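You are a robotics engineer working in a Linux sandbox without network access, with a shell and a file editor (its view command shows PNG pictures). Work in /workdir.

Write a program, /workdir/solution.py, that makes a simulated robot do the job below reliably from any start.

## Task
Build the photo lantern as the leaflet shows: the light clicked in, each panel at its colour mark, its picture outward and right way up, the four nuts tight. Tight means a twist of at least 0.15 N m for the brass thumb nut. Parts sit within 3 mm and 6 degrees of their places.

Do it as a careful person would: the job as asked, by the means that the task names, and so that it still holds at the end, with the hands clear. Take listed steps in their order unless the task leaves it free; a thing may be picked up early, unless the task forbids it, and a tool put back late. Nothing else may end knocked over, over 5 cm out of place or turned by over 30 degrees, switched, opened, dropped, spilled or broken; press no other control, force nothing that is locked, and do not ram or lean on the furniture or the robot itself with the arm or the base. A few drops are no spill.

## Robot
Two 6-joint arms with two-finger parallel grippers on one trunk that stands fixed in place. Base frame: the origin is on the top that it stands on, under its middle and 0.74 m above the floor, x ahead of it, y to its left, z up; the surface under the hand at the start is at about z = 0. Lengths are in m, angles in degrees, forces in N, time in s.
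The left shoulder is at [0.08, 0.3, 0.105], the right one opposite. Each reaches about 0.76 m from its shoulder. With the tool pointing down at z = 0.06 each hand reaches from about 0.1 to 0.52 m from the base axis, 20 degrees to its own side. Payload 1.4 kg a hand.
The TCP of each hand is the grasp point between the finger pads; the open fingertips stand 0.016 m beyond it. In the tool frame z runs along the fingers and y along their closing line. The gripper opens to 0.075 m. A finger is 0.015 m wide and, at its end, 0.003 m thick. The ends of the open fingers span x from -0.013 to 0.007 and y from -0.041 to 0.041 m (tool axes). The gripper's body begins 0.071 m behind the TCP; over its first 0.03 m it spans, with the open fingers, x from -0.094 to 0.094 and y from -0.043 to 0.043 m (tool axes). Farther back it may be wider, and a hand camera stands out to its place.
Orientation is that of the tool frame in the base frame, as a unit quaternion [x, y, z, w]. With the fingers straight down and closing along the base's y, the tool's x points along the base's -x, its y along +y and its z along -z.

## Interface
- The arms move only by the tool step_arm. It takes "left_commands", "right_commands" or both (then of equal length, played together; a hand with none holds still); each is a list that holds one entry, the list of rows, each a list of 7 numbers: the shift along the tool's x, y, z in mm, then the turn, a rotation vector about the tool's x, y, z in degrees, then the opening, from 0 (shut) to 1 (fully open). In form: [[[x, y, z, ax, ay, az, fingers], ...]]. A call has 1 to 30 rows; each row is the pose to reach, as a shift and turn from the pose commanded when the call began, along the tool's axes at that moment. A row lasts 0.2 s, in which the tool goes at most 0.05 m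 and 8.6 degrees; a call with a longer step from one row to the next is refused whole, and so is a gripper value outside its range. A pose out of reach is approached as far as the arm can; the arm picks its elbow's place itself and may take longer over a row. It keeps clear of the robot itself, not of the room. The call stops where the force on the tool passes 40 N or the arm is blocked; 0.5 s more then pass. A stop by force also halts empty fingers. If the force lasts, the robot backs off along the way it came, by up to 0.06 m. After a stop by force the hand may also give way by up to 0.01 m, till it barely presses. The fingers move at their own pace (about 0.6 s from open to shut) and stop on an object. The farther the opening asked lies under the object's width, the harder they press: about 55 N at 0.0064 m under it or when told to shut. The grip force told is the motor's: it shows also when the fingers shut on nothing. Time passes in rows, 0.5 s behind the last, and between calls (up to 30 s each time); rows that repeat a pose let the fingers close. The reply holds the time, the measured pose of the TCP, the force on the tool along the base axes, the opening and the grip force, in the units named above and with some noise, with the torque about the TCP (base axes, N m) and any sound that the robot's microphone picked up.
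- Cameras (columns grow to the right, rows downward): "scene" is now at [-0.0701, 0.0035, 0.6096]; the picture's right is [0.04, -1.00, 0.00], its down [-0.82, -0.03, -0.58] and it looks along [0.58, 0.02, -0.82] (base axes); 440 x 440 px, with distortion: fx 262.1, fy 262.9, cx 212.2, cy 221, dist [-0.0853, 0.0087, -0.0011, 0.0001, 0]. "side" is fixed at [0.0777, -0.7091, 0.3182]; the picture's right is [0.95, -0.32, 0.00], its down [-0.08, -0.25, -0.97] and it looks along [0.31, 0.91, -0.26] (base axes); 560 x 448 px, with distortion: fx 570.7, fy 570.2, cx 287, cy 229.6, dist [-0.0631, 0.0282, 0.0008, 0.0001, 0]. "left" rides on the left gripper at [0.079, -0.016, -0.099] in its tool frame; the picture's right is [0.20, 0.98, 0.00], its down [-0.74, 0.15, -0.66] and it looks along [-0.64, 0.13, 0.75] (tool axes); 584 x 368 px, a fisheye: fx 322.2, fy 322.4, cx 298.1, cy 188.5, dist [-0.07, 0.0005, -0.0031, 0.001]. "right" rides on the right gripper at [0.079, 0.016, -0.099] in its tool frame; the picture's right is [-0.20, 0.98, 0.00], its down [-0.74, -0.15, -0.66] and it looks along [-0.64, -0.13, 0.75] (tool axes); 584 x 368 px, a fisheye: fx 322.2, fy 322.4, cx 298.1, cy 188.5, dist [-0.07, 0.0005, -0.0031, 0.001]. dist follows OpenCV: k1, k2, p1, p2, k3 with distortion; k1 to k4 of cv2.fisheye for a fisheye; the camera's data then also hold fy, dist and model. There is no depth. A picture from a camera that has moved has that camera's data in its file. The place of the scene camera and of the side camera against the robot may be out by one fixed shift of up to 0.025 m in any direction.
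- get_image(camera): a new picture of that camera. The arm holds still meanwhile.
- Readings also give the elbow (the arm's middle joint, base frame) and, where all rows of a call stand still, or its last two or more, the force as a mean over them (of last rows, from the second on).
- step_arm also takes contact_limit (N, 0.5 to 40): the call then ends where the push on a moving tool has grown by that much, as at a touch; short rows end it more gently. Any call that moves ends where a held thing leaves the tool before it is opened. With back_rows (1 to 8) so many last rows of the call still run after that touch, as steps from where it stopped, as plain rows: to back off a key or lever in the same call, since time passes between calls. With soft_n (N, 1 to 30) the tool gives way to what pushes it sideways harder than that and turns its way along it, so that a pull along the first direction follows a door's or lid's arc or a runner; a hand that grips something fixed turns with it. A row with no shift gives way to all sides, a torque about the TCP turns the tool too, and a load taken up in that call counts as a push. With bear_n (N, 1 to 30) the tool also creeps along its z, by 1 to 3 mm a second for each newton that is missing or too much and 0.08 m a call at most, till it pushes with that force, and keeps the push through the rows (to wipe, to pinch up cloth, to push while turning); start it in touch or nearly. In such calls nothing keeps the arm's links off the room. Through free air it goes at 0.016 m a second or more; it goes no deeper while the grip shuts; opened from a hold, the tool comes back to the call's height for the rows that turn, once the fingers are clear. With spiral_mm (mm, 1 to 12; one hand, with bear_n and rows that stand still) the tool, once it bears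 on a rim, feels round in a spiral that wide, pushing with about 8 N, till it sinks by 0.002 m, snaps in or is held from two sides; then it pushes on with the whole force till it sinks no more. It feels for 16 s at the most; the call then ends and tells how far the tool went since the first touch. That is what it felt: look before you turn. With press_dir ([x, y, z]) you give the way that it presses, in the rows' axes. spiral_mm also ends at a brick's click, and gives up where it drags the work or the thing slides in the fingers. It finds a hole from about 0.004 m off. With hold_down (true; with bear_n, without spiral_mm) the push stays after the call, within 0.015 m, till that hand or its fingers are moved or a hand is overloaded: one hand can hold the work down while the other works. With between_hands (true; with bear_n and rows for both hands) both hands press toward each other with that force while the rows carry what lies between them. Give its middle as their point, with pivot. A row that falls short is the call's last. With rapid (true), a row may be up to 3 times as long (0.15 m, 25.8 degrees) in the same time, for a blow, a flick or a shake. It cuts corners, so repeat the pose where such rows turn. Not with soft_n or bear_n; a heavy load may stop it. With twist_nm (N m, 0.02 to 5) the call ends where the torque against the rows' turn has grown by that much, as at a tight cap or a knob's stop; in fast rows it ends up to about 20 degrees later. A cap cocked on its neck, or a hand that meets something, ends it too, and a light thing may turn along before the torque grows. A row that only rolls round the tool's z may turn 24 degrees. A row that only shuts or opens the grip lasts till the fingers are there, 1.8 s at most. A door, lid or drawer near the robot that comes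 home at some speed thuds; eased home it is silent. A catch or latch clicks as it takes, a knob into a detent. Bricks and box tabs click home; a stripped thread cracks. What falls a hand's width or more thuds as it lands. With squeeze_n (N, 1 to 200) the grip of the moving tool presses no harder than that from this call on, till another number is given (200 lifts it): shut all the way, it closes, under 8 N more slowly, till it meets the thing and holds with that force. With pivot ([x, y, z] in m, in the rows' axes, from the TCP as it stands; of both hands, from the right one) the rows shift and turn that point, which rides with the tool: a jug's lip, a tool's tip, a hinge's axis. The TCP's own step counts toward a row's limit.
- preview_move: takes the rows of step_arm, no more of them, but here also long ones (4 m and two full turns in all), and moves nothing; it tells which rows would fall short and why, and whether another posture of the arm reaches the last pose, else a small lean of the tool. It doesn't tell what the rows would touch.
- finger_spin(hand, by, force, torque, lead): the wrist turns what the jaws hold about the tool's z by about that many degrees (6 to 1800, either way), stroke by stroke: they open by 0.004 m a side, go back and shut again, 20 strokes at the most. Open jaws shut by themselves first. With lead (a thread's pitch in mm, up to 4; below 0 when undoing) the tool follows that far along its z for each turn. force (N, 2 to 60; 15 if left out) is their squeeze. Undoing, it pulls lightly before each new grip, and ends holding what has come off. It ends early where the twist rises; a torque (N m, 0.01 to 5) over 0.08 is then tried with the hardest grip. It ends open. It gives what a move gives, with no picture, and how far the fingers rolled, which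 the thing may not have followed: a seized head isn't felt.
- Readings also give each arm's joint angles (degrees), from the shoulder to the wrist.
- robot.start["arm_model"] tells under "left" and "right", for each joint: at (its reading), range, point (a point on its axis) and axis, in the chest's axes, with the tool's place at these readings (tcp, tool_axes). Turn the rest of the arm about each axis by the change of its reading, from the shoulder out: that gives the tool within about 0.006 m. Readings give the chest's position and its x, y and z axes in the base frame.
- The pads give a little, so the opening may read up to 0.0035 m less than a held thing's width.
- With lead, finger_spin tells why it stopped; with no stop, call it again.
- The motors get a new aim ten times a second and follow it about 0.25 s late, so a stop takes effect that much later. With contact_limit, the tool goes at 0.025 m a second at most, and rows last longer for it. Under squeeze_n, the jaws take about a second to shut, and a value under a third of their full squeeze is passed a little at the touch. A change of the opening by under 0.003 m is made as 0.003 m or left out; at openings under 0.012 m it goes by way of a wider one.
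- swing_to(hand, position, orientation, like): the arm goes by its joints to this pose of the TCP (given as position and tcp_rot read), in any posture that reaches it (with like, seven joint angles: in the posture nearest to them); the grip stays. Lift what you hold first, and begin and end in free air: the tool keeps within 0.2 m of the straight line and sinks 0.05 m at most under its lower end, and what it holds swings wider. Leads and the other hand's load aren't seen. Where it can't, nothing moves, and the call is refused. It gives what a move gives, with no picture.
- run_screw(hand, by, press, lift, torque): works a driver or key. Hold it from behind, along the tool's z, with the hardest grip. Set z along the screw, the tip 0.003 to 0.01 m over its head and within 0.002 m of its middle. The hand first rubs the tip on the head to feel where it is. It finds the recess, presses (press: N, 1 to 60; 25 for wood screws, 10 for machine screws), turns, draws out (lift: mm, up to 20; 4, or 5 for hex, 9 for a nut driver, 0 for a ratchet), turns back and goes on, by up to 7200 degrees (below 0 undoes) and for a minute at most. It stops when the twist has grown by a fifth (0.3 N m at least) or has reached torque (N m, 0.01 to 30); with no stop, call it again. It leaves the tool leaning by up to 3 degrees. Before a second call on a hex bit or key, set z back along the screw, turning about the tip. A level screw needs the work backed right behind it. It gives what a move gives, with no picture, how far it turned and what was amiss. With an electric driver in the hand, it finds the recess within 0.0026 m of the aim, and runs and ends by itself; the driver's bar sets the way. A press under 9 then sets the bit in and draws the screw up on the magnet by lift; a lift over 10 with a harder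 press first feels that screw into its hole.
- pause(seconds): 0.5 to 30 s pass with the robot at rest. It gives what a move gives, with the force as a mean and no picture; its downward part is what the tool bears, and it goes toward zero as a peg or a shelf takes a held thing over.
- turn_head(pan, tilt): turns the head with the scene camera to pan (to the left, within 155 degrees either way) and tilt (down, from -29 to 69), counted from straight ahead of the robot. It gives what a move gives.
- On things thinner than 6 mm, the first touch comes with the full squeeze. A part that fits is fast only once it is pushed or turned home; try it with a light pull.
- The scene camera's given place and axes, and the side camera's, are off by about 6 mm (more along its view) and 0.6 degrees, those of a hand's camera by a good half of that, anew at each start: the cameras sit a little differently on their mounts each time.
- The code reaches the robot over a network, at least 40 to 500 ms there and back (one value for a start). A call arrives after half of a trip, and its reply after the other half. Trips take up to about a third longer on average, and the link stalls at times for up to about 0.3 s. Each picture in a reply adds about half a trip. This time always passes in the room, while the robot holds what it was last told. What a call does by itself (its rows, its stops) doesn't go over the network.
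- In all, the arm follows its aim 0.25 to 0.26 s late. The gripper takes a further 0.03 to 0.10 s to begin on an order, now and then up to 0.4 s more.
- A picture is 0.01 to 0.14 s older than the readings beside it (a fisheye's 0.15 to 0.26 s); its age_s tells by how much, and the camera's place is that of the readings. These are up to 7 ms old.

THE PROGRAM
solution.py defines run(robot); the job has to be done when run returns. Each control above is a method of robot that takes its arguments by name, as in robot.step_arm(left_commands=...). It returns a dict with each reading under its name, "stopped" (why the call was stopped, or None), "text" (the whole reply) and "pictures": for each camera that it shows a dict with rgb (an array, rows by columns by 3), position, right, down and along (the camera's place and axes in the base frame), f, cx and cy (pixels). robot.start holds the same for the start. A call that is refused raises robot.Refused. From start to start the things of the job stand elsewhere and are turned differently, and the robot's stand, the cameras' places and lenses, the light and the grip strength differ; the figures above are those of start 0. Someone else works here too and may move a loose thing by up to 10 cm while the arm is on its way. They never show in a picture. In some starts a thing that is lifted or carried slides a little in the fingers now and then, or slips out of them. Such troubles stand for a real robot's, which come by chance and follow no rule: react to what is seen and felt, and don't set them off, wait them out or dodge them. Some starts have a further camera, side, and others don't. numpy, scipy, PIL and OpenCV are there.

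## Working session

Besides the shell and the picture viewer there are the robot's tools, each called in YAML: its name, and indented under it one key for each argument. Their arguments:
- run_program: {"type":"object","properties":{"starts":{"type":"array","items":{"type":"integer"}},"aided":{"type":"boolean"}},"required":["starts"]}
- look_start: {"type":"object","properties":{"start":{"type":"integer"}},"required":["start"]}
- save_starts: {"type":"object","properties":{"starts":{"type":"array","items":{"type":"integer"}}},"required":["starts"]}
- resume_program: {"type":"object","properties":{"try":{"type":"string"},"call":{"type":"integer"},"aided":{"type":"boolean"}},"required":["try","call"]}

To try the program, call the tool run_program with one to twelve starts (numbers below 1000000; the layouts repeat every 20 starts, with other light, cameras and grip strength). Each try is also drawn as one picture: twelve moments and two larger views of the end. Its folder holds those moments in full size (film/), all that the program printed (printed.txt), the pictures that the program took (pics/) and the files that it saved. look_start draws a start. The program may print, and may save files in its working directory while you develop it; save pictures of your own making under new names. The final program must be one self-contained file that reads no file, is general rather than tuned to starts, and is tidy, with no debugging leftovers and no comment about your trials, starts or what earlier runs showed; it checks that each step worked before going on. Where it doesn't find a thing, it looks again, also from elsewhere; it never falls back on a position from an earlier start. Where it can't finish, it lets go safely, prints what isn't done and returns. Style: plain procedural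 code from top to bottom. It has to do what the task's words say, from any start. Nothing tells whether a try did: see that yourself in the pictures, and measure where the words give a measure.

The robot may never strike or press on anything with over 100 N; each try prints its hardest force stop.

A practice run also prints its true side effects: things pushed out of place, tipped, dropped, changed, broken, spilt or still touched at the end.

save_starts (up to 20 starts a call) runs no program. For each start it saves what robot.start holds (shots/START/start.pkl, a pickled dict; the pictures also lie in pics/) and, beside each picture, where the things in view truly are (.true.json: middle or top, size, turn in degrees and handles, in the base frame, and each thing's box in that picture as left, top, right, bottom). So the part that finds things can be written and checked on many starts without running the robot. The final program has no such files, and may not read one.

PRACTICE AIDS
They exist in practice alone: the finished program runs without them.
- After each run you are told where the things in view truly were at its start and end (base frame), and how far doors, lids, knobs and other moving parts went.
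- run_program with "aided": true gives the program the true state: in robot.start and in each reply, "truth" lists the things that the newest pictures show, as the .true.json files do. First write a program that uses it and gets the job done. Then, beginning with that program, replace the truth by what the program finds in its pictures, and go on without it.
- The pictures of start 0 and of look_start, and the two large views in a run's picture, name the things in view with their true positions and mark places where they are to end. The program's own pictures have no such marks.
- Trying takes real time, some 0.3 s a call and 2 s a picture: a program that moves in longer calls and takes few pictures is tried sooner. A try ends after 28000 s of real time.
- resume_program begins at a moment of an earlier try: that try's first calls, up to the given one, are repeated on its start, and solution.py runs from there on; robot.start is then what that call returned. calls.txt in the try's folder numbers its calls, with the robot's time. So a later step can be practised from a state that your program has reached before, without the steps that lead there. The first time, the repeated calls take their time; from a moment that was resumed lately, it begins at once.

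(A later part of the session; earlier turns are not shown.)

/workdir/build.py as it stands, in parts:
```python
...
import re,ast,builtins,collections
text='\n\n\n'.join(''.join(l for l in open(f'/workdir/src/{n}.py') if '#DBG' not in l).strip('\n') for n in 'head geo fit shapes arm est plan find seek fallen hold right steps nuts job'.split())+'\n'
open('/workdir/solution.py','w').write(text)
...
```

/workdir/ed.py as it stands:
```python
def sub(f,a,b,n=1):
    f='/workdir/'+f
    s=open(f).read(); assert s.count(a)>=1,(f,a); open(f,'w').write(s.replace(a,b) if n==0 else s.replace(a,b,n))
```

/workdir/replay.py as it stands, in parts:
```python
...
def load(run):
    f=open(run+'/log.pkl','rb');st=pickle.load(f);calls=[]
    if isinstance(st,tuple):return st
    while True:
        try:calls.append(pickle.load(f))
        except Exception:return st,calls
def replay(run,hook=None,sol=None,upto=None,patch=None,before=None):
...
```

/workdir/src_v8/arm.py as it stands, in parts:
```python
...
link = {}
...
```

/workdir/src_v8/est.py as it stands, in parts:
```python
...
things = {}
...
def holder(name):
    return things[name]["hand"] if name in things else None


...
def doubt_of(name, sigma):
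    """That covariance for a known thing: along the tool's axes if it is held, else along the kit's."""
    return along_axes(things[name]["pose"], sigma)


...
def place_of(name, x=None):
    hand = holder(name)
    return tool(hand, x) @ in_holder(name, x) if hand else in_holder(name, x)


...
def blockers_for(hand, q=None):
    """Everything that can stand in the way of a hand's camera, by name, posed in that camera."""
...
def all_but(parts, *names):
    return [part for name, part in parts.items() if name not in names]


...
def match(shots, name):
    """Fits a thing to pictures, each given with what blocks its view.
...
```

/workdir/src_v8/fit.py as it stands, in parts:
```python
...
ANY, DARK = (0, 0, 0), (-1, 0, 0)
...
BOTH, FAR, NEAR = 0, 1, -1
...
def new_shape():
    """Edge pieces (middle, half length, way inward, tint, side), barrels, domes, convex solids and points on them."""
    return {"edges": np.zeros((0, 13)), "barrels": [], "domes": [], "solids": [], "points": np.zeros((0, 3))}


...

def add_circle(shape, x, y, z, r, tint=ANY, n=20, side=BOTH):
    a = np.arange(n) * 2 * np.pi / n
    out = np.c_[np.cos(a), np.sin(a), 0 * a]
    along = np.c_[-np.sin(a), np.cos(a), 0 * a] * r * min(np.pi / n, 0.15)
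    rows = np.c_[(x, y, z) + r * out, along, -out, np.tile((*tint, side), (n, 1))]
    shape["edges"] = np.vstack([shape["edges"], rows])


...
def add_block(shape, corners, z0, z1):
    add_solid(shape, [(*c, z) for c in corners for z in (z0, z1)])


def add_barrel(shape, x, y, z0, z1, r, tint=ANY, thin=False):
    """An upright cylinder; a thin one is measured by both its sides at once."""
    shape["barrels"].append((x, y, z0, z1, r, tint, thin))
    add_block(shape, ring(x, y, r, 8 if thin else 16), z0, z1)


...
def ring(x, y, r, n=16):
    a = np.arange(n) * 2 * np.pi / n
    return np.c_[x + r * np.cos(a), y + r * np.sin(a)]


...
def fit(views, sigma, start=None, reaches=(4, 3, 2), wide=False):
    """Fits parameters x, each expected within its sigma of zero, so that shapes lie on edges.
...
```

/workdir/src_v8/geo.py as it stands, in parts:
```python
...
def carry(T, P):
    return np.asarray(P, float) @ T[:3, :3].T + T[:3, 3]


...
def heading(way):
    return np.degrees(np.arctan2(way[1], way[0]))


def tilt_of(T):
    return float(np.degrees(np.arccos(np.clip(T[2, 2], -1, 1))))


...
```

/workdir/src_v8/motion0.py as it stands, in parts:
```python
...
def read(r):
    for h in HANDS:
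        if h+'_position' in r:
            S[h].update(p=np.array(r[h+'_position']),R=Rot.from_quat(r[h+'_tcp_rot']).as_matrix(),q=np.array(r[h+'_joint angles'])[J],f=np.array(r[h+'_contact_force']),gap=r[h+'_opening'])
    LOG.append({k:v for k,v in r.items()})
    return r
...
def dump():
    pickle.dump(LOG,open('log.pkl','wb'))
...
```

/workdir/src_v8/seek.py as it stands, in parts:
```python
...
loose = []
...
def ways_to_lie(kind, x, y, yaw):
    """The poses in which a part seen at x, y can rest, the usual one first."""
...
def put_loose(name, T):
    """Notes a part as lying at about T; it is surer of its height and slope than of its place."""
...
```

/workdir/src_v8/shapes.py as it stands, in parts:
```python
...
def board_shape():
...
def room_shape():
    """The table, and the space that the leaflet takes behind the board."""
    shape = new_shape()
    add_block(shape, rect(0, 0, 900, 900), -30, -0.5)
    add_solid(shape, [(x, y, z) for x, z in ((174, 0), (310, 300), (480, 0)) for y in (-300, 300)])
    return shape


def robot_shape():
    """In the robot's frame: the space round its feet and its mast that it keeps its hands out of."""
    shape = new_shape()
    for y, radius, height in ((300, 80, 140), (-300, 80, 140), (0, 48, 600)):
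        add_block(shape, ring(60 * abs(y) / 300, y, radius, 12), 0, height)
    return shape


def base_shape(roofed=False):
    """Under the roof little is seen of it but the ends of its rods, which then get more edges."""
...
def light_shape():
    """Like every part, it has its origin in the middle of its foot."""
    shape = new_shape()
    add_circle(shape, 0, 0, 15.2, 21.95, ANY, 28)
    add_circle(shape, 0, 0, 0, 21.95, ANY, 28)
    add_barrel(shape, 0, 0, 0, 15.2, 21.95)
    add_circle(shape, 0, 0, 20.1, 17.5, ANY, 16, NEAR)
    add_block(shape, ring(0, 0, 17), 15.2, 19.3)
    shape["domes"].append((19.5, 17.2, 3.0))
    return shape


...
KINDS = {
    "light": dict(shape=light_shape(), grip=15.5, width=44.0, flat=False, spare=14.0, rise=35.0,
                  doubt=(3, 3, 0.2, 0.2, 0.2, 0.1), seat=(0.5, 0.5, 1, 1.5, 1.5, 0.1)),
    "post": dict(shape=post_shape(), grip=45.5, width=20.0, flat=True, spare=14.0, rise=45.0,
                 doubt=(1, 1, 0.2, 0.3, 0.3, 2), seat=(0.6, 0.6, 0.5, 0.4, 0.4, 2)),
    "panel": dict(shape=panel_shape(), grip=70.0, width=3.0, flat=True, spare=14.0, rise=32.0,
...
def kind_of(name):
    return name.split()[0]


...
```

```bash
cd /workdir && cat dumpat.py | head -30; python3 - <<'E'
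import replay
st,calls=replay.load('runs/031_start222')
for i in (56,57,58):
    for o in calls[i][2].get('truth',[]):
        if 'light' in o['name']: print(o)
E
cat dev.py | head -30; grep -l "DROP light" runs/*/log.txt | tr '\n' ' '
```

```text
"""dumpat.py run call: replays a try up to the first failure at or after that call and keeps the state for a resume"""
import sys
from replay import *
run,at=sys.argv[1],int(sys.argv[2]); keep={}
def patch(g):
    old,rp=g['regroup'],g['read_panels']
    def read(): keep['panels']=rp(); return keep['panels']
    def rg(name):
        if g['DBG']['n']<at: return old(name)
        pickle.dump(dict(faces=g['faces'],loose=g['loose'],arms=g['arms'],belief=g['belief'],things=g['things'],link={k:v for k,v in g['link'].items() if k!='robot'},n=g['DBG']['n'],name=name,panels=keep['panels'],tried=g['tried'],start=g['link']['robot'].start),open('/workdir/resume.pkl','wb')); print('resume at',g['DBG']['n'],name); raise End()
    g['regroup'],g['read_panels']=rg,read
replay('runs/'+run,patch=patch)
{'name': 'lantern puck light', 'centre': [0.435, 0.032, 0.032], 'size': [0.044, 0.044, 0.025], 'yaw': 167.0, 'tilt': 90, 'foot_top_z': [0.004, 0.06]}
{'name': 'lantern puck light', 'centre': [0.435, 0.032, 0.032], 'size': [0.044, 0.044, 0.025], 'yaw': 167.0, 'tilt': 90, 'foot_top_z': [0.004, 0.06]}
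{'name': 'lantern puck light', 'centre': [0.435, 0.032, 0.032], 'size': [0.044, 0.044, 0.025], 'yaw': 167.0, 'tilt': 90, 'foot_top_z': [0.004, 0.06]}
import pickle,json,glob,sys,os,time
for _n in ('head','geo','fit','shapes'):
    if os.path.exists(f'/workdir/src/{_n}.py'): exec(compile(open(f'/workdir/src/{_n}.py').read(),f'/workdir/src/{_n}.py','exec'))
np.set_printoptions(suppress=True,linewidth=200,precision=2)
def shots(run):
    L=pickle.load(open(run+'/log.pkl','rb'));out=[];last=None
    for r in L:
        if 'left_position' in r:last=r
        for h,c in r.get('pictures',{}).items(): out.append((h,c,last,r))
    return out
def base_of(n):
    b=[o for o in json.load(open(f'/workdir/shots/{n%20}/pics/000_scene.true.json'))['things'] if o['name']=='lantern base'][0]['centre']
    return np.array([b[0]*1000,b[1]*1000,0])
def draw(pic,items,z=2,crop=None,flip=True):
    im=cv2.resize(pic['rgb'][:,:,::-1],None,fx=z,fy=z,interpolation=cv2.INTER_CUBIC)
    for E,T,col in items:
        if not len(E):continue
        uv,al,n,w=piece_geometry(pic,E,T)
        for u,a,nn,ww in zip(uv,al,n,w):
            for sg in ((1,-1) if ww>0 else (0,)):
                p=[tuple(int(v) for v in ((u+sg*nn*ww+k*a*0.6+0.5)*z-0.5)*16) for k in(1,-1)]
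                cv2.line(im,p[0],p[1],col,1,cv2.LINE_AA,4)
    if crop is not None:
        x0,y0,x1,y1=[int(max(v,0)*z) for v in crop];im=im[y0:y1,x0:x1]
    return np.ascontiguousarray(im[::-1,::-1]) if flip else im
def tile(ims,n,path='/workdir/view/a.png'):
    h=max(i.shape[0] for i in ims);w=max(i.shape[1] for i in ims)
    ims=[cv2.copyMakeBorder(i,0,h-i.shape[0],0,w-i.shape[1],0) for i in ims]
    ims+=[ims[0]*0]*(-len(ims)%n)
    cv2.imwrite(path,np.vstack([np.hstack(ims[i:i+n]) for i in range(0,len(ims),n)]))
runs/023_start12/log.txt runs/023_start15/log.txt runs/023_start16/log.txt runs/023_start18/log.txt runs/023_start19/log.txt runs/023_start3/log.txt runs/023_start7/log.txt runs/023_start9/log.txt runs/031_start221/log.txt runs/031_start222/log.txt runs/031_start224/log.txt runs/031_start227/log.txt runs/031_start230/log.txt runs/031_start233/log.txt runs/031_start236/log.txt runs/031_start239/log.txt 
```

```bash
cd /workdir && mkdir -p dumps/insp && cat > di.py <<'E'
"""di.py run name upto: dumps the state at each inspect of name, and at each other sighting of it"""
import sys,copy
from replay import *
run,word,upto=sys.argv[1],sys.argv[2],int(sys.argv[3]); out=[]
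st,calls=load('runs/'+run)
def truth(n):
    for i in range(min(n,len(calls))-1,0,-1):
        for o in calls[i][2].get('truth',[]):
            if word in o['name']: return o
def patch(g):
    old=g['sight']
    def state(): return copy.deepcopy(dict(loose=g['loose'],arms=g['arms'],belief=g['belief'],things={k:{a:b for a,b in v.items() if a!='shape'} for k,v in g['things'].items()},kit=g['link']['kit'],tried=g['tried'],n=g['DBG']['n']))
    def strip(p): return {k:v for k,v in p.items() if k in('rgb','f','fy','cx','cy','dist','model','hand','n','position','right','down','along')}
    def sight(pics,name,doubt=None):
        fr=sys._getframe(1)
        if name==word and fr.f_code.co_name!='inspect': out.append(dict(state(),what='sight',pics=[strip(p) for p in pics],doubt=doubt,truth=truth(g['DBG']['n']),by=fr.f_code.co_name))
        r=old(pics,name,doubt)
        if name==word and fr.f_code.co_name!='inspect': out[-1]['share']=r
        if name=='board' and fr.f_code.co_name=='inspect' and fr.f_locals['name']==word:
            out.append(dict(state(),what='inspect',pics=[strip(p) for p in pics],poses=fr.f_locals['poses'],truth=truth(g['DBG']['n']),by=sys._getframe(2).f_code.co_name))
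        return r
    g['sight']=sight
try: replay('runs/'+run,patch=patch,upto=upto)
except Exception as e: print('ERR',repr(e))
pickle.dump(out,open(f'/workdir/dumps/insp/{run}_{word}.pkl','wb')); print(run,len(out))
E
for d in $(grep -l "DROP light" runs/*/log.txt); do r=$(basename $(dirname $d)); n=$(grep -E "RESULT" $d | head -1 | sed -E 's/^\[([0-9]+)\].*/\1/'); [ $n -gt 300 ] && n=300; echo $r light $n; done > /tmp/jobs; echo "031_start221 roof 560
031_start222 roof 900" >> /tmp/jobs; time (cat /tmp/jobs | OMP_NUM_THREADS=1 timeout 560 xargs -P2 -L1 python3 di.py)
```

```text
023_start12 14
023_start16 11
023_start15 37
023_start18 44
023_start3 13
023_start19 29
023_start9 10
031_start221 10
023_start7 50
031_start224 11
031_start222 30
031_start230 13
031_start233 11
031_start236 17
031_start227 37
031_start239 22
031_start221 11
real	9m20.005s
user	14m20.290s
sys	0m9.587s
```

```bash
cd /workdir && (OMP_NUM_THREADS=1 python3 di.py 031_start222 roof 850 > /tmp/di.out 2>&1 &) ; cat > ei.py <<'E'
"""ei.py word [what] : evaluates the dumped looks with the present sources"""
import sys,glob,pickle,copy,os
src=os.environ.get('SRC','src')
for _n in 'head geo fit shapes arm est plan find seek'.split(): exec(compile(open(f'/workdir/{src}/{_n}.py').read(),_n,'exec'))
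DBG={}; log=log_sight=lambda *a:None
word,what=sys.argv[1],sys.argv[2]
BASE={0:(333,30),7:(333,30),14:(333,30),1:(283,30),3:(283,30),5:(283,30),13:(283,30),2:(333,80),8:(333,80),9:(333,80),12:(333,80)}
FIX={'board':board_shape(),'base':base_shape(),'room':room_shape(),'robot':robot_shape()}
def restore(d):
    for a,b in ((arms,d['arms']),(belief,d['belief']),(things,d['things'])): a.clear(); a.update(copy.deepcopy(b))
    loose[:]=d['loose']; link['kit']=d['kit']; tried=d['tried']
    for k,v in things.items(): v['shape']=FIX[k] if k in FIX else KINDS[kind_of(k)]['shape']
rows=[]
for f in sorted(glob.glob(f'dumps/insp/*_{word}.pkl')):
    run=os.path.basename(f).rsplit('_',1)[0]; base=np.array([*BASE.get(int(run.split('start')[1])%20,(333,-20)),0])
    for d in pickle.load(open(f,'rb')):
        if d['what']!=what: continue
        restore(d); t=d['truth']; c=np.array(t['centre'])*1000-base; tt=t.get('tilt',0)
        if what=='sight':
            s=sight(d['pics'],word,d['doubt']); rows.append((run,d['n'],tt,round(tilt_of(place_of(word))),d['share'] or 0,s or 0,bool(holder(word)))); continue
        pic=d['pics'][0]; poses=d['poses']; m=carry(poses[0],KINDS[word]['shape']['centre']); there=np.hypot(*(m-c)[:2])<25
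        if len(poses)>4 or word=='roof': poses=ways_to_lie(word,*poses[0][:2,3],heading(poses[0][:3,0]))
        put_loose(word,poses[0]); bl=all_but(blockers_for(pic['hand']),word); sh=[]
        for T in poses: put_loose(word,T); sh.append(match([(pic,bl)],word)[0])
        b=0 if sh[0]>max(sh)-0.04 else int(np.argmax(sh)); put_loose(word,poses[b]); ok=max(sh)>0.55 and sight([pic],word,doubt_of(word,(2,2,3,8,8,1)))
        T=place_of(word); e=carry(T,things[word]['shape']['centre'])-c
        print(run[1:3]+run[9:],d['n'],d['by'][:4],'HERE' if there else 'none',pic['hand'][0],'tilt',tt,'->',*((round(tilt_of(T)),'h',round((heading(T[:3,2])-t['yaw'])%360) if 45<tt<135 else '','e',e.round().astype(int)) if ok else ('--',)),np.sort(sh)[::-1][:3].round(2),flush=True)
if rows:
    for nm,sel in (('upright',lambda r:r[2]<20),('side',lambda r:20<=r[2]<150),('flipped',lambda r:r[2]>=150)):
        for held in (False,True):
            R=[r for r in rows if sel(r) and r[6]==held]
            if R: print(nm,'held' if held else 'free',len(R),'old %.2f new %.2f'%(np.mean([r[4] for r in R]),np.mean([r[5] for r in R])),'fails',sum(r[4]==0 for r in R),sum(r[5]==0 for r in R),'under .6',sum(r[4]<.6 for r in R),sum(r[5]<.6 for r in R))
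E
export OMP_NUM_THREADS=1; time python3 ei.py light sight; time python3 ei.py light inspect > /tmp/e0.txt; grep -vE "none.*--" /tmp/e0.txt | grep -v "tilt [0-9] -> [0-9] " | cut -c1-100; grep -c "none.*--" /tmp/e0.txt; grep -c "tilt [0-9] -> [0-9] " /tmp/e0.txt
```

```text
upright free 85 old 0.63 new 0.63 fails 10 10 under .6 15 15
upright held 33 old 0.64 new 0.64 fails 1 1 under .6 10 10
side free 6 old 0.37 new 0.37 fails 2 2 under .6 5 5
side held 3 old 0.38 new 0.38 fails 1 1 under .6 2 2
flipped free 8 old 0.51 new 0.51 fails 1 1 under .6 7 7
flipped held 1 old 0.73 new 0.73 fails 0 0 under .6 0 0
2315 88 find HERE l tilt 50 -> -- [0.]
2315 92 find HERE r tilt 50 -> -- [0.]
2315 152 find HERE l tilt 50 -> -- [0.]
2315 156 find HERE r tilt 50 -> -- [0.]
2315 269 find HERE l tilt 50 -> -- [0.]
2315 273 find HERE r tilt 50 -> -- [0.]
2318 54 find HERE l tilt 180 -> -- [0.]
2318 58 find HERE r tilt 180 -> -- [0.]
2318 77 find HERE l tilt 180 -> -- [0.]
2318 81 find HERE r tilt 180 -> -- [0.]
2318 142 find HERE l tilt 180 -> -- [0.]
2318 146 find HERE r tilt 180 -> -- [0.]
2318 166 find HERE l tilt 180 -> -- [0.]
2318 170 find HERE r tilt 180 -> -- [0.]
2318 232 find HERE l tilt 180 -> -- [0.]
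2318 236 find HERE r tilt 180 -> -- [0.]
2318 257 find HERE l tilt 180 -> -- [0.]
2318 261 find HERE r tilt 180 -> -- [0.]
2319 49 find HERE r tilt 11 -> -- [0.]
2319 52 find HERE l tilt 11 -> -- [0.]
2319 71 find HERE r tilt 11 -> -- [0.]
2319 74 find HERE l tilt 11 -> 0 h  e [ 3 -2 -6] [0.67]
2319 79 loca HERE r tilt 11 -> -- [0.52 0.52 0.  ]
2319 83 loca HERE l tilt 11 -> 11 h  e [-1 -3 -2] [0.55 0.5  0.  ]
2319 89 find HERE r tilt 11 -> -- [0.5]
2319 92 find HERE l tilt 11 -> -- [0.]
2319 111 find HERE r tilt 11 -> -- [0.]
2319 114 find HERE l tilt 11 -> 0 h  e [ 3 -3 -6] [0.67]
2319 120 loca HERE r tilt 11 -> 10 h  e [ 2  2 -3] [0.59 0.57 0.  ]
2319 123 loca HERE l tilt 11 -> 11 h  e [-1 -3 -3] [0.56 0.   0.  ]
2319 129 find HERE r tilt 11 -> 10 h  e [ 2  3 -5] [0.56]
2319 133 loca HERE r tilt 11 -> 11 h  e [ 2 -1 -3] [0.66 0.52 0.51]
2319 136 loca HERE l tilt 11 -> 11 h  e [ 0 -2 -2] [0.56 0.51 0.  ]
2319 142 find HERE r tilt 11 -> -- [0.51]
2319 145 find HERE l tilt 11 -> -- [0.]
2319 163 find HERE r tilt 11 -> 11 h  e [ 2 -1 -3] [0.67]
2319 171 loca HERE r tilt 11 -> 10 h  e [ 1  1 -2] [0.58 0.57 0.52]
2319 174 loca HERE l tilt 11 -> -- [0. 0. 0.]
2319 180 find HERE r tilt 11 -> 9 h  e [ 2  3 -5] [0.58]
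237 54 find HERE l tilt 90 -> -- [0.]
237 58 find HERE r tilt 90 -> -- [0.]
237 109 find HERE l tilt 90 -> -- [0. 0.]
237 113 find HERE r tilt 90 -> -- [0. 0.]
237 154 find HERE l tilt 90 -> -- [0. 0.]
237 158 find HERE r tilt 90 -> -- [0. 0.]
237 207 find HERE l tilt 90 -> -- [0. 0.]
237 211 find HERE r tilt 90 -> -- [0. 0.]
237 232 find HERE l tilt 90 -> -- [0. 0.]
237 236 find HERE r tilt 90 -> -- [0. 0.]
31222 65 find HERE l tilt 90 -> 90 h 91 e [1 4 0] [0.8  0.75 0.74]
31222 85 put_ HERE l tilt 90 -> 90 h 270 e [-2  6  0] [0.87 0.79 0.52]
31222 91 loca HERE l tilt 90 -> -- [0.5 0.  0. ]
31227 88 find HERE l tilt 177 -> 180 h  e [0 1 1] [0.67 0.6  0.54]
31227 110 put_ HERE l tilt 180 -> 180 h  e [0 0 1] [0.75 0.   0.  ]
31227 129 loca HERE l tilt 180 -> 179 h  e [1 1 2] [0.58 0.   0.  ]
31227 136 loca HERE r tilt 180 -> 179 h  e [ 1 -1  1] [0.63 0.   0.  ]
31227 145 find HERE l tilt 180 -> 180 h  e [ 0 -1  1] [0.72 0.   0.  ]
31227 167 loca HERE l tilt 180 -> 179 h  e [0 0 1] [0.74 0.   0.  ]
31227 193 put_ HERE l tilt 90 -> 90 h 270 e [-2 -5  0] [0.94 0.9  0.73]
31227 217 put_ HERE l tilt 90 -> -- [0. 0. 0.]
31227 224 put_ HERE r tilt 90 -> -- [0.52 0.52 0.5 ]
31227 230 loca HERE l tilt 90 -> -- [0. 0. 0.]
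31227 236 loca HERE r tilt 90 -> -- [0. 0. 0.]
31227 246 find HERE l tilt 90 -> -- [0. 0. 0.]
31227 253 find HERE r tilt 90 -> -- [0.54 0.52 0.5 ]
31227 293 find none r tilt 90 -> 89 h 182 e [  71 -201   13] [0.63 0.   0.  ]
123
34
real	0m49.065s
user	0m47.355s
sys	0m1.133s

real	1m34.147s
user	1m31.214s
sys	0m1.138s
```

```bash
cd /workdir && cat /tmp/di.out; cp -r src src_v9 && cat > ed.py.chk 2>/dev/null </dev/null; rm -f ed.py.chk; cat ed.py; python3 - <<'E'
from ed import sub
sub('src/fit.py','''def add_circle(shape, x, y, z, r, tint=ANY, n=20, side=BOTH):
''','''def add_circle(shape, x, y, z, r, tint=ANY, n=20, side=BOTH, undercut=0.0):
''')
sub('src/fit.py','along, -out, np.tile','along, (0, 0, undercut) - out, np.tile')
E
cat > e5.py <<'E'
import sys,re
s=open('ei.py').read().split("rows=[]")[0].replace("word,what=sys.argv[1],sys.argv[2]","word='light'")
exec(s)
def mk(foot=-1.0,rf=21.2,under=1.0,base=18.8,crease=1,zs=20.1,dome=(19.5,17.2,3.0),bside=BOTH):
    shape=new_shape()
    add_circle(shape,0,0,15.2,21.95,ANY,28)
    if foot:
        add_circle(shape,0,0,0,21.95,ANY,28,FAR,under); add_circle(shape,0,0,foot,rf,ANY,28,NEAR,under); add_circle(shape,0,0,0,21.95,ANY,28,FAR)
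    else: add_circle(shape,0,0,0,21.95,ANY,28)
    add_barrel(shape,0,0,0,15.2,21.95)
    if base: add_circle(shape,0,0,15.4,base,ANY,20,bside)
    if crease: add_circle(shape,0,0,zs,17.5,ANY,16,NEAR)
    add_block(shape,ring(0,0,17),15.2,19.3)
    shape['domes'].append(dome)
    return shape
D=[]
for f in sorted(glob.glob('dumps/insp/*_light.pkl')):
    for d in pickle.load(open(f,'rb')):
        if d['what']=='sight' and 'start19' not in f: D.append(d)
tl=lambda d:d['truth'].get('tilt',0)
def good(d):
    restore(d); return True
G={'up':[d for d in D if tl(d)<10 and d['share']][::4],'side':[d for d in D if 60<tl(d)<120 and d['n'] in (68,72,77)],'flip':[d for d in D if tl(d)>150]}
def ev(**k):
    KINDS['light']['shape']=mk(**k); out=[]
    for g,L in G.items():
        r=[]
        for d in L: restore(d); r.append(sight(d['pics'],'light',d['doubt']) or 0)
        out.append(f'{g} {np.mean(r):.2f} min {np.min(r):.2f}')
    print(k,*out,flush=True)
for a in sys.argv[1:]: eval(f'ev({a})')
E
export OMP_NUM_THREADS=1; (python3 e5.py "foot=0,base=0" "base=0" "base=0,foot=-1.4,rf=20.8" "base=0,under=2" "base=0,crease=0" &  python3 e5.py "" "base=18" "base=19.5" "base=0,zs=19.5"  "base=0,dome=(19.5,17.2,4.0)"; wait)
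```

```text
def sub(f,a,b,n=1):
    f='/workdir/'+f
    s=open(f).read(); assert s.count(a)>=1,(f,a); open(f,'w').write(s.replace(a,b) if n==0 else s.replace(a,b,n))
{} up 0.69 min 0.50 side 0.64 min 0.61 flip 0.62 min 0.52
{'base': 18} up 0.59 min 0.00 side 0.64 min 0.60 flip 0.62 min 0.52
{'base': 19.5} up 0.67 min 0.53 side 0.60 min 0.53 flip 0.62 min 0.52
{'base': 0, 'zs': 19.5} up 0.71 min 0.56 side 0.71 min 0.65 flip 0.60 min 0.51
{'base': 0, 'dome': (19.5, 17.2, 4.0)} up 0.68 min 0.51 side 0.63 min 0.58 flip 0.60 min 0.51
```

```bash
cd /workdir && cat /tmp/di.out; ps aux | grep di.py | head -2; export OMP_NUM_THREADS=1; python3 e5.py "foot=0,base=0" "base=0" "base=0,foot=-1.4,rf=20.8,zs=19.5" "base=0,under=2,zs=19.5" "base=0,crease=0" "base=0,foot=-1.4,rf=21.4,zs=19.2"  "base=0,foot=0,zs=19.5" "base=0,under=3,zs=19.5,foot=-1.3,rf=21.5"; free -m
```

```text
031_start222 6
agent    23125  0.0  0.0   4148  2576 ?        R    06:41   0:00 grep di.py
{'foot': 0, 'base': 0} up 0.70 min 0.50 side 0.53 min 0.52 flip 0.54 min 0.00
{'base': 0} up 0.70 min 0.54 side 0.63 min 0.60 flip 0.62 min 0.52
{'base': 0, 'foot': -1.4, 'rf': 20.8, 'zs': 19.5} up 0.71 min 0.58 side 0.77 min 0.77 flip 0.62 min 0.51
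{'base': 0, 'under': 2, 'zs': 19.5} up 0.71 min 0.51 side 0.69 min 0.63 flip 0.61 min 0.51
{'base': 0, 'crease': 0} up 0.73 min 0.56 side 0.70 min 0.66 flip 0.62 min 0.52
{'base': 0, 'foot': -1.4, 'rf': 21.4, 'zs': 19.2} up 0.67 min 0.55 side 0.72 min 0.70 flip 0.58 min 0.51
{'base': 0, 'foot': 0, 'zs': 19.5} up 0.70 min 0.52 side 0.59 min 0.57 flip 0.53 min 0.00
{'base': 0, 'under': 3, 'zs': 19.5, 'foot': -1.3, 'rf': 21.5} up 0.71 min 0.51 side 0.62 min 0.55 flip 0.33 min 0.00
               total        used        free      shared  buff/cache   available
Mem:            3984         359        3217          13         640        3625
Swap:              0           0           0
```

```bash
cd /workdir && export OMP_NUM_THREADS=1; python3 e5.py "base=0,foot=-1.5,rf=20.4,zs=19.5" "base=0,foot=-1.3,rf=20.5,zs=19.5" "base=0,foot=-1.4,rf=20.6,zs=19.5,under=0.8" "base=0,foot=-1.4,rf=20.6,zs=19.2" "base=18.6,foot=-1.4,rf=20.6,zs=19.5,bside=FAR" "base=18.6,foot=-1.4,rf=20.6,zs=19.5"  "base=0,foot=-1.4,rf=20.6,zs=19.5,dome=(19.5,17.2,3.5)" "base=0,foot=-1.4,rf=20.6,zs=19.5,dome=(19.0,17.4,3.5)"; sed -n 215,302p src/fit.py | grep -n "def fit" -A50 | head -75
```

```text
{'base': 0, 'foot': -1.5, 'rf': 20.4, 'zs': 19.5} up 0.71 min 0.51 side 0.76 min 0.73 flip 0.64 min 0.51
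{'base': 0, 'foot': -1.3, 'rf': 20.5, 'zs': 19.5} up 0.71 min 0.53 side 0.73 min 0.68 flip 0.61 min 0.50
{'base': 0, 'foot': -1.4, 'rf': 20.6, 'zs': 19.5, 'under': 0.8} up 0.71 min 0.53 side 0.76 min 0.72 flip 0.55 min 0.00
{'base': 0, 'foot': -1.4, 'rf': 20.6, 'zs': 19.2} up 0.68 min 0.50 side 0.75 min 0.72 flip 0.61 min 0.51
{'base': 18.6, 'foot': -1.4, 'rf': 20.6, 'zs': 19.5, 'bside': 1} up 0.69 min 0.50 side 0.72 min 0.70 flip 0.55 min 0.00
{'base': 18.6, 'foot': -1.4, 'rf': 20.6, 'zs': 19.5} up 0.64 min 0.00 side 0.76 min 0.74 flip 0.55 min 0.00
{'base': 0, 'foot': -1.4, 'rf': 20.6, 'zs': 19.5, 'dome': (19.5, 17.2, 3.5)} up 0.70 min 0.50 side 0.76 min 0.75 flip 0.61 min 0.51
{'base': 0, 'foot': -1.4, 'rf': 20.6, 'zs': 19.5, 'dome': (19.0, 17.4, 3.5)} up 0.75 min 0.53 side 0.77 min 0.75 flip 0.62 min 0.50
51:def fit(views, sigma, start=None, reaches=(4, 3, 2), wide=False):
52-    """Fits parameters x, each expected within its sigma of zero, so that shapes lie on edges.
53-
54-    A view is (picture, shape, place, blockers), where place(x) is the shape's pose in the camera.
55-    Returns x, its covariance, the share of edge pieces found and their number."""
56-    sigma = np.array(sigma, float)
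57-    x = np.zeros(len(sigma)) if start is None else np.array(start, float)
58-    if wide:
59-        x = search(views, x, sigma)
60-    prior = np.diag(sigma ** -2.0)
61-    stiffness, share, count = prior, 0.0, 0
62-    for reach in reaches:
63-        marks = []
64-        for pic, shape, place, blockers in views:
65-            E = visible_pieces(pic, shape, place(x), blockers)
66-            if len(E):
67-                marks.append((pic, E[:, :3], place, *find_edges(pic, E, place(x), reach)))
68-        if not marks:
69-            break
70-        trust = np.concatenate([m[5] for m in marks])
71-
72-        def misses(y):
73-            return np.concatenate([((project(pic, carry(place(y), P)) - uv) * normal).sum(1)
74-                                   for pic, P, place, uv, normal, _ in marks])
75-
76-        first = misses(x)
77-        slope = np.array([(misses(x + d * 0.01) - first) / (d.sum() * 0.01) for d in np.diag(sigma)]).T
78-        step = np.zeros(len(x))
79-        for scale in np.geomspace(reach / 2, max(0.45, reach / 5), 6):
80-            weight = trust / (1 + ((first + slope @ step) / scale) ** 2) ** 2 / 0.7 ** 2
81-            stiffness = slope.T @ (slope * weight[:, None]) + prior
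82-            step = -np.linalg.solve(stiffness, slope.T @ (weight * first) + prior @ x)
83-        x = x + step
84-        found = (np.abs(first + slope @ step) < 0.9) & (trust > 0.15)
85-        share, count = found.mean(), int(found.sum())
86-    return x, np.linalg.inv(stiffness), share, count
87-
88-
```

```bash
cd /workdir && python3 - <<'E'
from ed import sub
sub('src/shapes.py','''    """Like every part, it has its origin in the middle of its foot."""
    shape = new_shape()
    add_circle(shape, 0, 0, 15.2, 21.95, ANY, 28)
    add_circle(shape, 0, 0, 0, 21.95, ANY, 28)
    add_barrel(shape, 0, 0, 0, 15.2, 21.95)
    add_circle(shape, 0, 0, 20.1, 17.5, ANY, 16, NEAR)
    add_block(shape, ring(0, 0, 17), 15.2, 19.3)
    shape["domes"].append((19.5, 17.2, 3.0))
''','''    """Like every part, it has its origin in the middle of its foot, which is bevelled."""
    shape = new_shape()
    for z, r, side, undercut in ((15.2, 21.95, BOTH, 0), (0, 21.95, FAR, 0), (0, 21.95, FAR, 1), (-1.4, 20.8, NEAR, 1)):
        add_circle(shape, 0, 0, z, r, ANY, 28, side, undercut)
    add_barrel(shape, 0, 0, 0, 15.2, 21.95)
    add_circle(shape, 0, 0, 19.5, 17.5, ANY, 16, NEAR)
    add_block(shape, ring(0, 0, 17), 15.2, 19.3)
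    shape["domes"].append((19.0, 17.4, 3.5))
''')
sub('ei.py',"if len(poses)>4 or word=='roof':","if d['by'] in ('find_loose','put_down'):")
sub('ei.py',"for T in poses: put_loose(word,T); sh.append(match([(pic,bl)],word)[0])","""ns=[]
        for T in poses: put_loose(word,T); sh.append(match([(pic,bl)],word)[0]); ns.append(CNT[0])""")
sub('ei.py',"DBG={}; log=log_sight=lambda *a:None","""DBG={}; log=lambda *a:None; CNT=[0]
def log_sight(name,views,z,L,share,count,good): CNT[0]=count""")
sub('ei.py',"np.sort(sh)[::-1][:3].round(2)","[f'{round(tilt_of(poses[k]))}/{round(heading(poses[k][:3,2])-t[\"yaw\"])%360}:{sh[k]:.2f}x{ns[k]}' for k in np.argsort(sh)[::-1][:3] if sh[k]]")
sub('ei.py',"        pic=d['pics'][0];","        if (d['n']+len(run))%2!=int(os.environ.get('H',0)): continue\n        pic=d['pics'][0];")
E
export OMP_NUM_THREADS=1; (H=0 python3 ei.py light inspect > /tmp/e1.txt & H=1 python3 ei.py light inspect > /tmp/e2.txt; wait); sort -V /tmp/e1.txt /tmp/e2.txt > /tmp/e.txt; grep -vE "none.*--" /tmp/e.txt | grep -v "tilt [0-9] -> [0-9] " | grep -v "^2319 .* loca" | tr -d "'," | cut -c1-130; grep -c "none.*--" /tmp/e.txt; grep -c "tilt [0-9] -> [0-9] " /tmp/e.txt
```

```text
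233 52 loca HERE l tilt 0 -> -- [0/159:0.52x32]
237 54 find HERE l tilt 90 -> 92 h 88 e [ 0  0 -1] [90/59:0.79x50 90/89:0.72x46 180/179:0.61x39]
237 58 find HERE r tilt 90 -> 90 h 90 e [ 0  2 -1] [90/89:0.87x48 90/269:0.76x37 45/89:0.62x33]
237 83 find none l tilt 90 -> 46 h 181 e [113 185 -26] [45/179:0.73x45 45/179:0.61x33]
237 93 find none l tilt 90 -> 98 h 1 e [12 32  1] [90/359:0.57x32 90/29:0.51x23]
237 109 find HERE l tilt 90 -> 89 h 103 e [  2 -15 -15] [90/88:0.56x19 45/268:0.53x23]
237 113 find HERE r tilt 90 -> -- []
237 154 find HERE l tilt 90 -> 91 h 91 e [ 1  0 -1] [90/118:0.73x47 90/88:0.72x46 90/268:0.59x38]
237 158 find HERE r tilt 90 -> 90 h 89 e [ 1  3 -1] [90/88:0.69x37 45/58:0.61x23 90/238:0.59x26]
237 181 find none l tilt 90 -> 46 h 181 e [114 182 -26] [45/178:0.71x39 45/178:0.69x42]
237 185 find none r tilt 90 -> 44 h 172 e [114 180 -27] [45/178:0.81x17 180/178:0.76x16]
237 207 find HERE l tilt 90 -> 92 h 91 e [ 1 -1 -2] [90/88:0.75x51 180/178:0.56x36 90/268:0.55x29]
237 211 find HERE r tilt 90 -> -- [90/208:0.52x25 180/178:0.52x28]
237 232 find HERE l tilt 90 -> 91 h 90 e [ 1  0 -1] [90/88:0.73x47 90/118:0.73x47 180/178:0.62x40]
237 236 find HERE r tilt 90 -> 90 h 90 e [ 2  3 -1] [90/88:0.72x39 90/268:0.71x35 90/238:0.60x18]
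237 254 find none l tilt 90 -> 46 h 181 e [114 179 -25] [45/178:0.65x33 45/208:0.61x27 45/208:0.53x27]
237 280 find none l tilt 90 -> 87 h 99 e [  0 -16 -15] [90/88:0.67x24 45/118:0.50x32]
2312 54 loca HERE r tilt 0 -> -- [0/309:0.55x28]
2315 88 find HERE l tilt 50 -> 45 h 192 e [ 2  0 -2] [45/197:0.67x43 90/347:0.59x38 180/17:0.57x36]
2315 92 find HERE r tilt 50 -> 49 h 201 e [ 1  1 -1] [45/197:0.63x43 90/137:0.54x37 90/317:0.50x32]
2315 103 find none r tilt 50 -> 180 h 220 e [-38 222   0] [180/17:0.55x38]
2315 152 find HERE l tilt 50 -> 45 h 193 e [ 2  0 -2] [45/197:0.73x47 45/167:0.72x46 90/17:0.60x38]
2315 156 find HERE r tilt 50 -> 48 h 201 e [ 1  1 -1] [45/197:0.69x47 45/257:0.53x32]
2315 175 find none l tilt 50 -> 52 h 17 e [-23 177   9] [45/17:0.60x38]
2315 226 find none r tilt 50 -> 180 h 244 e [-46 221   0] [180/17:0.59x45 0/17:0.51x21]
2315 269 find HERE l tilt 50 -> 45 h 193 e [ 2  1 -2] [45/197:0.71x44 45/167:0.69x42 45/137:0.59x36]
2315 273 find HERE r tilt 50 -> 45 h 201 e [ 2  1 -2] [45/197:0.77x48 45/167:0.65x39 45/227:0.60x37]
2315 296 find none r tilt 50 -> 90 h 113 e [-33 173   8] [90/107:0.68x13]
2318 54 find HERE l tilt 180 -> 180 h  e [-1 -1  1] [180/127:0.64x47]
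2318 58 find HERE r tilt 180 -> 180 h  e [3 1 1] [180/127:0.69x54 45/187:0.51x37 45/157:0.51x34]
2318 77 find HERE l tilt 180 -> 180 h  e [-1 -1  1] [180/127:0.60x45]
2318 81 find HERE r tilt 180 -> 180 h  e [1 2 1] [180/127:0.67x42]
2318 132 find none l tilt 180 -> 44 h  e [100 -29   5] [45/127:0.57x30 90/217:0.51x20 45/127:0.50x23]
2318 142 find HERE l tilt 180 -> 180 h  e [-1 -2  1] [180/127:0.64x48]
2318 146 find HERE r tilt 180 -> 180 h  e [2 0 1] [180/127:0.68x52]
2318 166 find HERE l tilt 180 -> 180 h  e [-1 -1  1] [180/127:0.68x51]
2318 170 find HERE r tilt 180 -> 180 h  e [2 3 1] [180/127:0.62x39]
2318 232 find HERE l tilt 180 -> 177 h  e [ 1 -5 -1] [180/127:0.63x47]
2318 236 find HERE r tilt 180 -> 180 h  e [3 1 1] [180/127:0.69x54]
2318 257 find HERE l tilt 180 -> 180 h  e [-1 -1  1] [180/127:0.65x49]
2318 261 find HERE r tilt 180 -> 180 h  e [2 3 1] [180/127:0.58x38]
2318 267 find none r tilt 180 -> 43 h  e [ 102 -348   11] [45/127:0.63x43 45/97:0.62x43 45/157:0.62x42]
2319 49 find HERE r tilt 11 -> 90 h  e [5 5 6] [90/40:0.65x31 90/10:0.64x30 180/340:0.58x25]
2319 52 find HERE l tilt 11 -> -- [90/280:0.50x31]
2319 71 find HERE r tilt 11 -> 90 h  e [ -7 -12   6] [90/10:0.60x29 180/340:0.54x28 45/250:0.50x23]
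2319 74 find HERE l tilt 11 -> 0 h  e [ 3 -2 -6] [0/340:0.64x34]
2319 89 find HERE r tilt 11 -> 10 h  e [ 2  3 -5] [90/40:0.58x25 0/340:0.57x26 180/340:0.53x25]
2319 92 find HERE l tilt 11 -> -- [180/340:0.54x41 90/280:0.53x33 90/250:0.51x32]
2319 111 find HERE r tilt 11 -> 10 h  e [ 1  1 -2] [0/340:0.57x27 180/340:0.56x29 45/250:0.53x24]
2319 114 find HERE l tilt 11 -> 0 h  e [ 3 -3 -6] [0/340:0.65x33 180/340:0.58x29]
2319 129 find HERE r tilt 11 -> 10 h  e [ 2  2 -5] [90/40:0.57x27 0/340:0.55x26]
2319 142 find HERE r tilt 11 -> 90 h  e [6 4 6] [90/40:0.60x26 180/340:0.58x26 90/70:0.52x26]
2319 145 find HERE l tilt 11 -> -- [90/280:0.53x33]
2319 163 find HERE r tilt 11 -> 11 h  e [ 2 -1 -2] [0/340:0.66x33 180/340:0.61x30]
2319 180 find HERE r tilt 11 -> 90 h  e [5 5 6] [90/40:0.64x30 90/10:0.62x29 180/340:0.60x25]
31222 65 find HERE l tilt 90 -> 90 h 91 e [0 3 0] [90/103:0.84x51 90/283:0.62x45 90/253:0.50x34]
31222 85 put_ HERE l tilt 90 -> 90 h 90 e [-1  3  0] [90/88:0.77x51 90/268:0.58x37 45/88:0.50x29]
31222 91 loca HERE l tilt 90 -> -- [90/270:0.55x35]
31227 88 find HERE l tilt 177 -> 175 h  e [ 1 -1 -1] [180/8:0.69x36 0/8:0.56x27 45/98:0.53x25]
31227 110 put_ HERE l tilt 180 -> 180 h  e [0 0 1] [180/316:0.73x47 45/76:0.50x30]
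31227 129 loca HERE l tilt 180 -> 178 h  e [0 0 2] [180/291:0.59x48]
31227 136 loca HERE r tilt 180 -> 180 h  e [2 0 1] [180/291:0.56x46]
31227 145 find HERE l tilt 180 -> 180 h  e [ 0 -1  1] [180/316:0.67x42]
31227 167 loca HERE l tilt 180 -> 179 h  e [0 0 1] [179/331:0.73x53 179/331:0.54x40]
31227 193 put_ HERE l tilt 90 -> 90 h 89 e [-1 -1  0] [90/83:0.70x45 90/293:0.62x39 90/263:0.56x35]
31227 217 put_ HERE l tilt 90 -> -- [90/92:0.55x45]
31227 224 put_ HERE r tilt 90 -> 90 h 88 e [0 0 0] [90/92:0.86x55 90/62:0.83x53 45/2:0.55x37]
31227 230 loca HERE l tilt 90 -> -- []
31227 236 loca HERE r tilt 90 -> -- []
31227 246 find HERE l tilt 90 -> -- []
31227 253 find HERE r tilt 90 -> 90 h 90 e [-1  0  0] [90/92:0.69x44 90/272:0.63x43 90/62:0.61x39]
31227 293 find none r tilt 90 -> 91 h 181 e [  64 -200   15] [90/181:0.63x41 90/1:0.55x30]
31236 99 loca HERE r tilt 0 -> -- [0/147:0.55x33]
111
31
```

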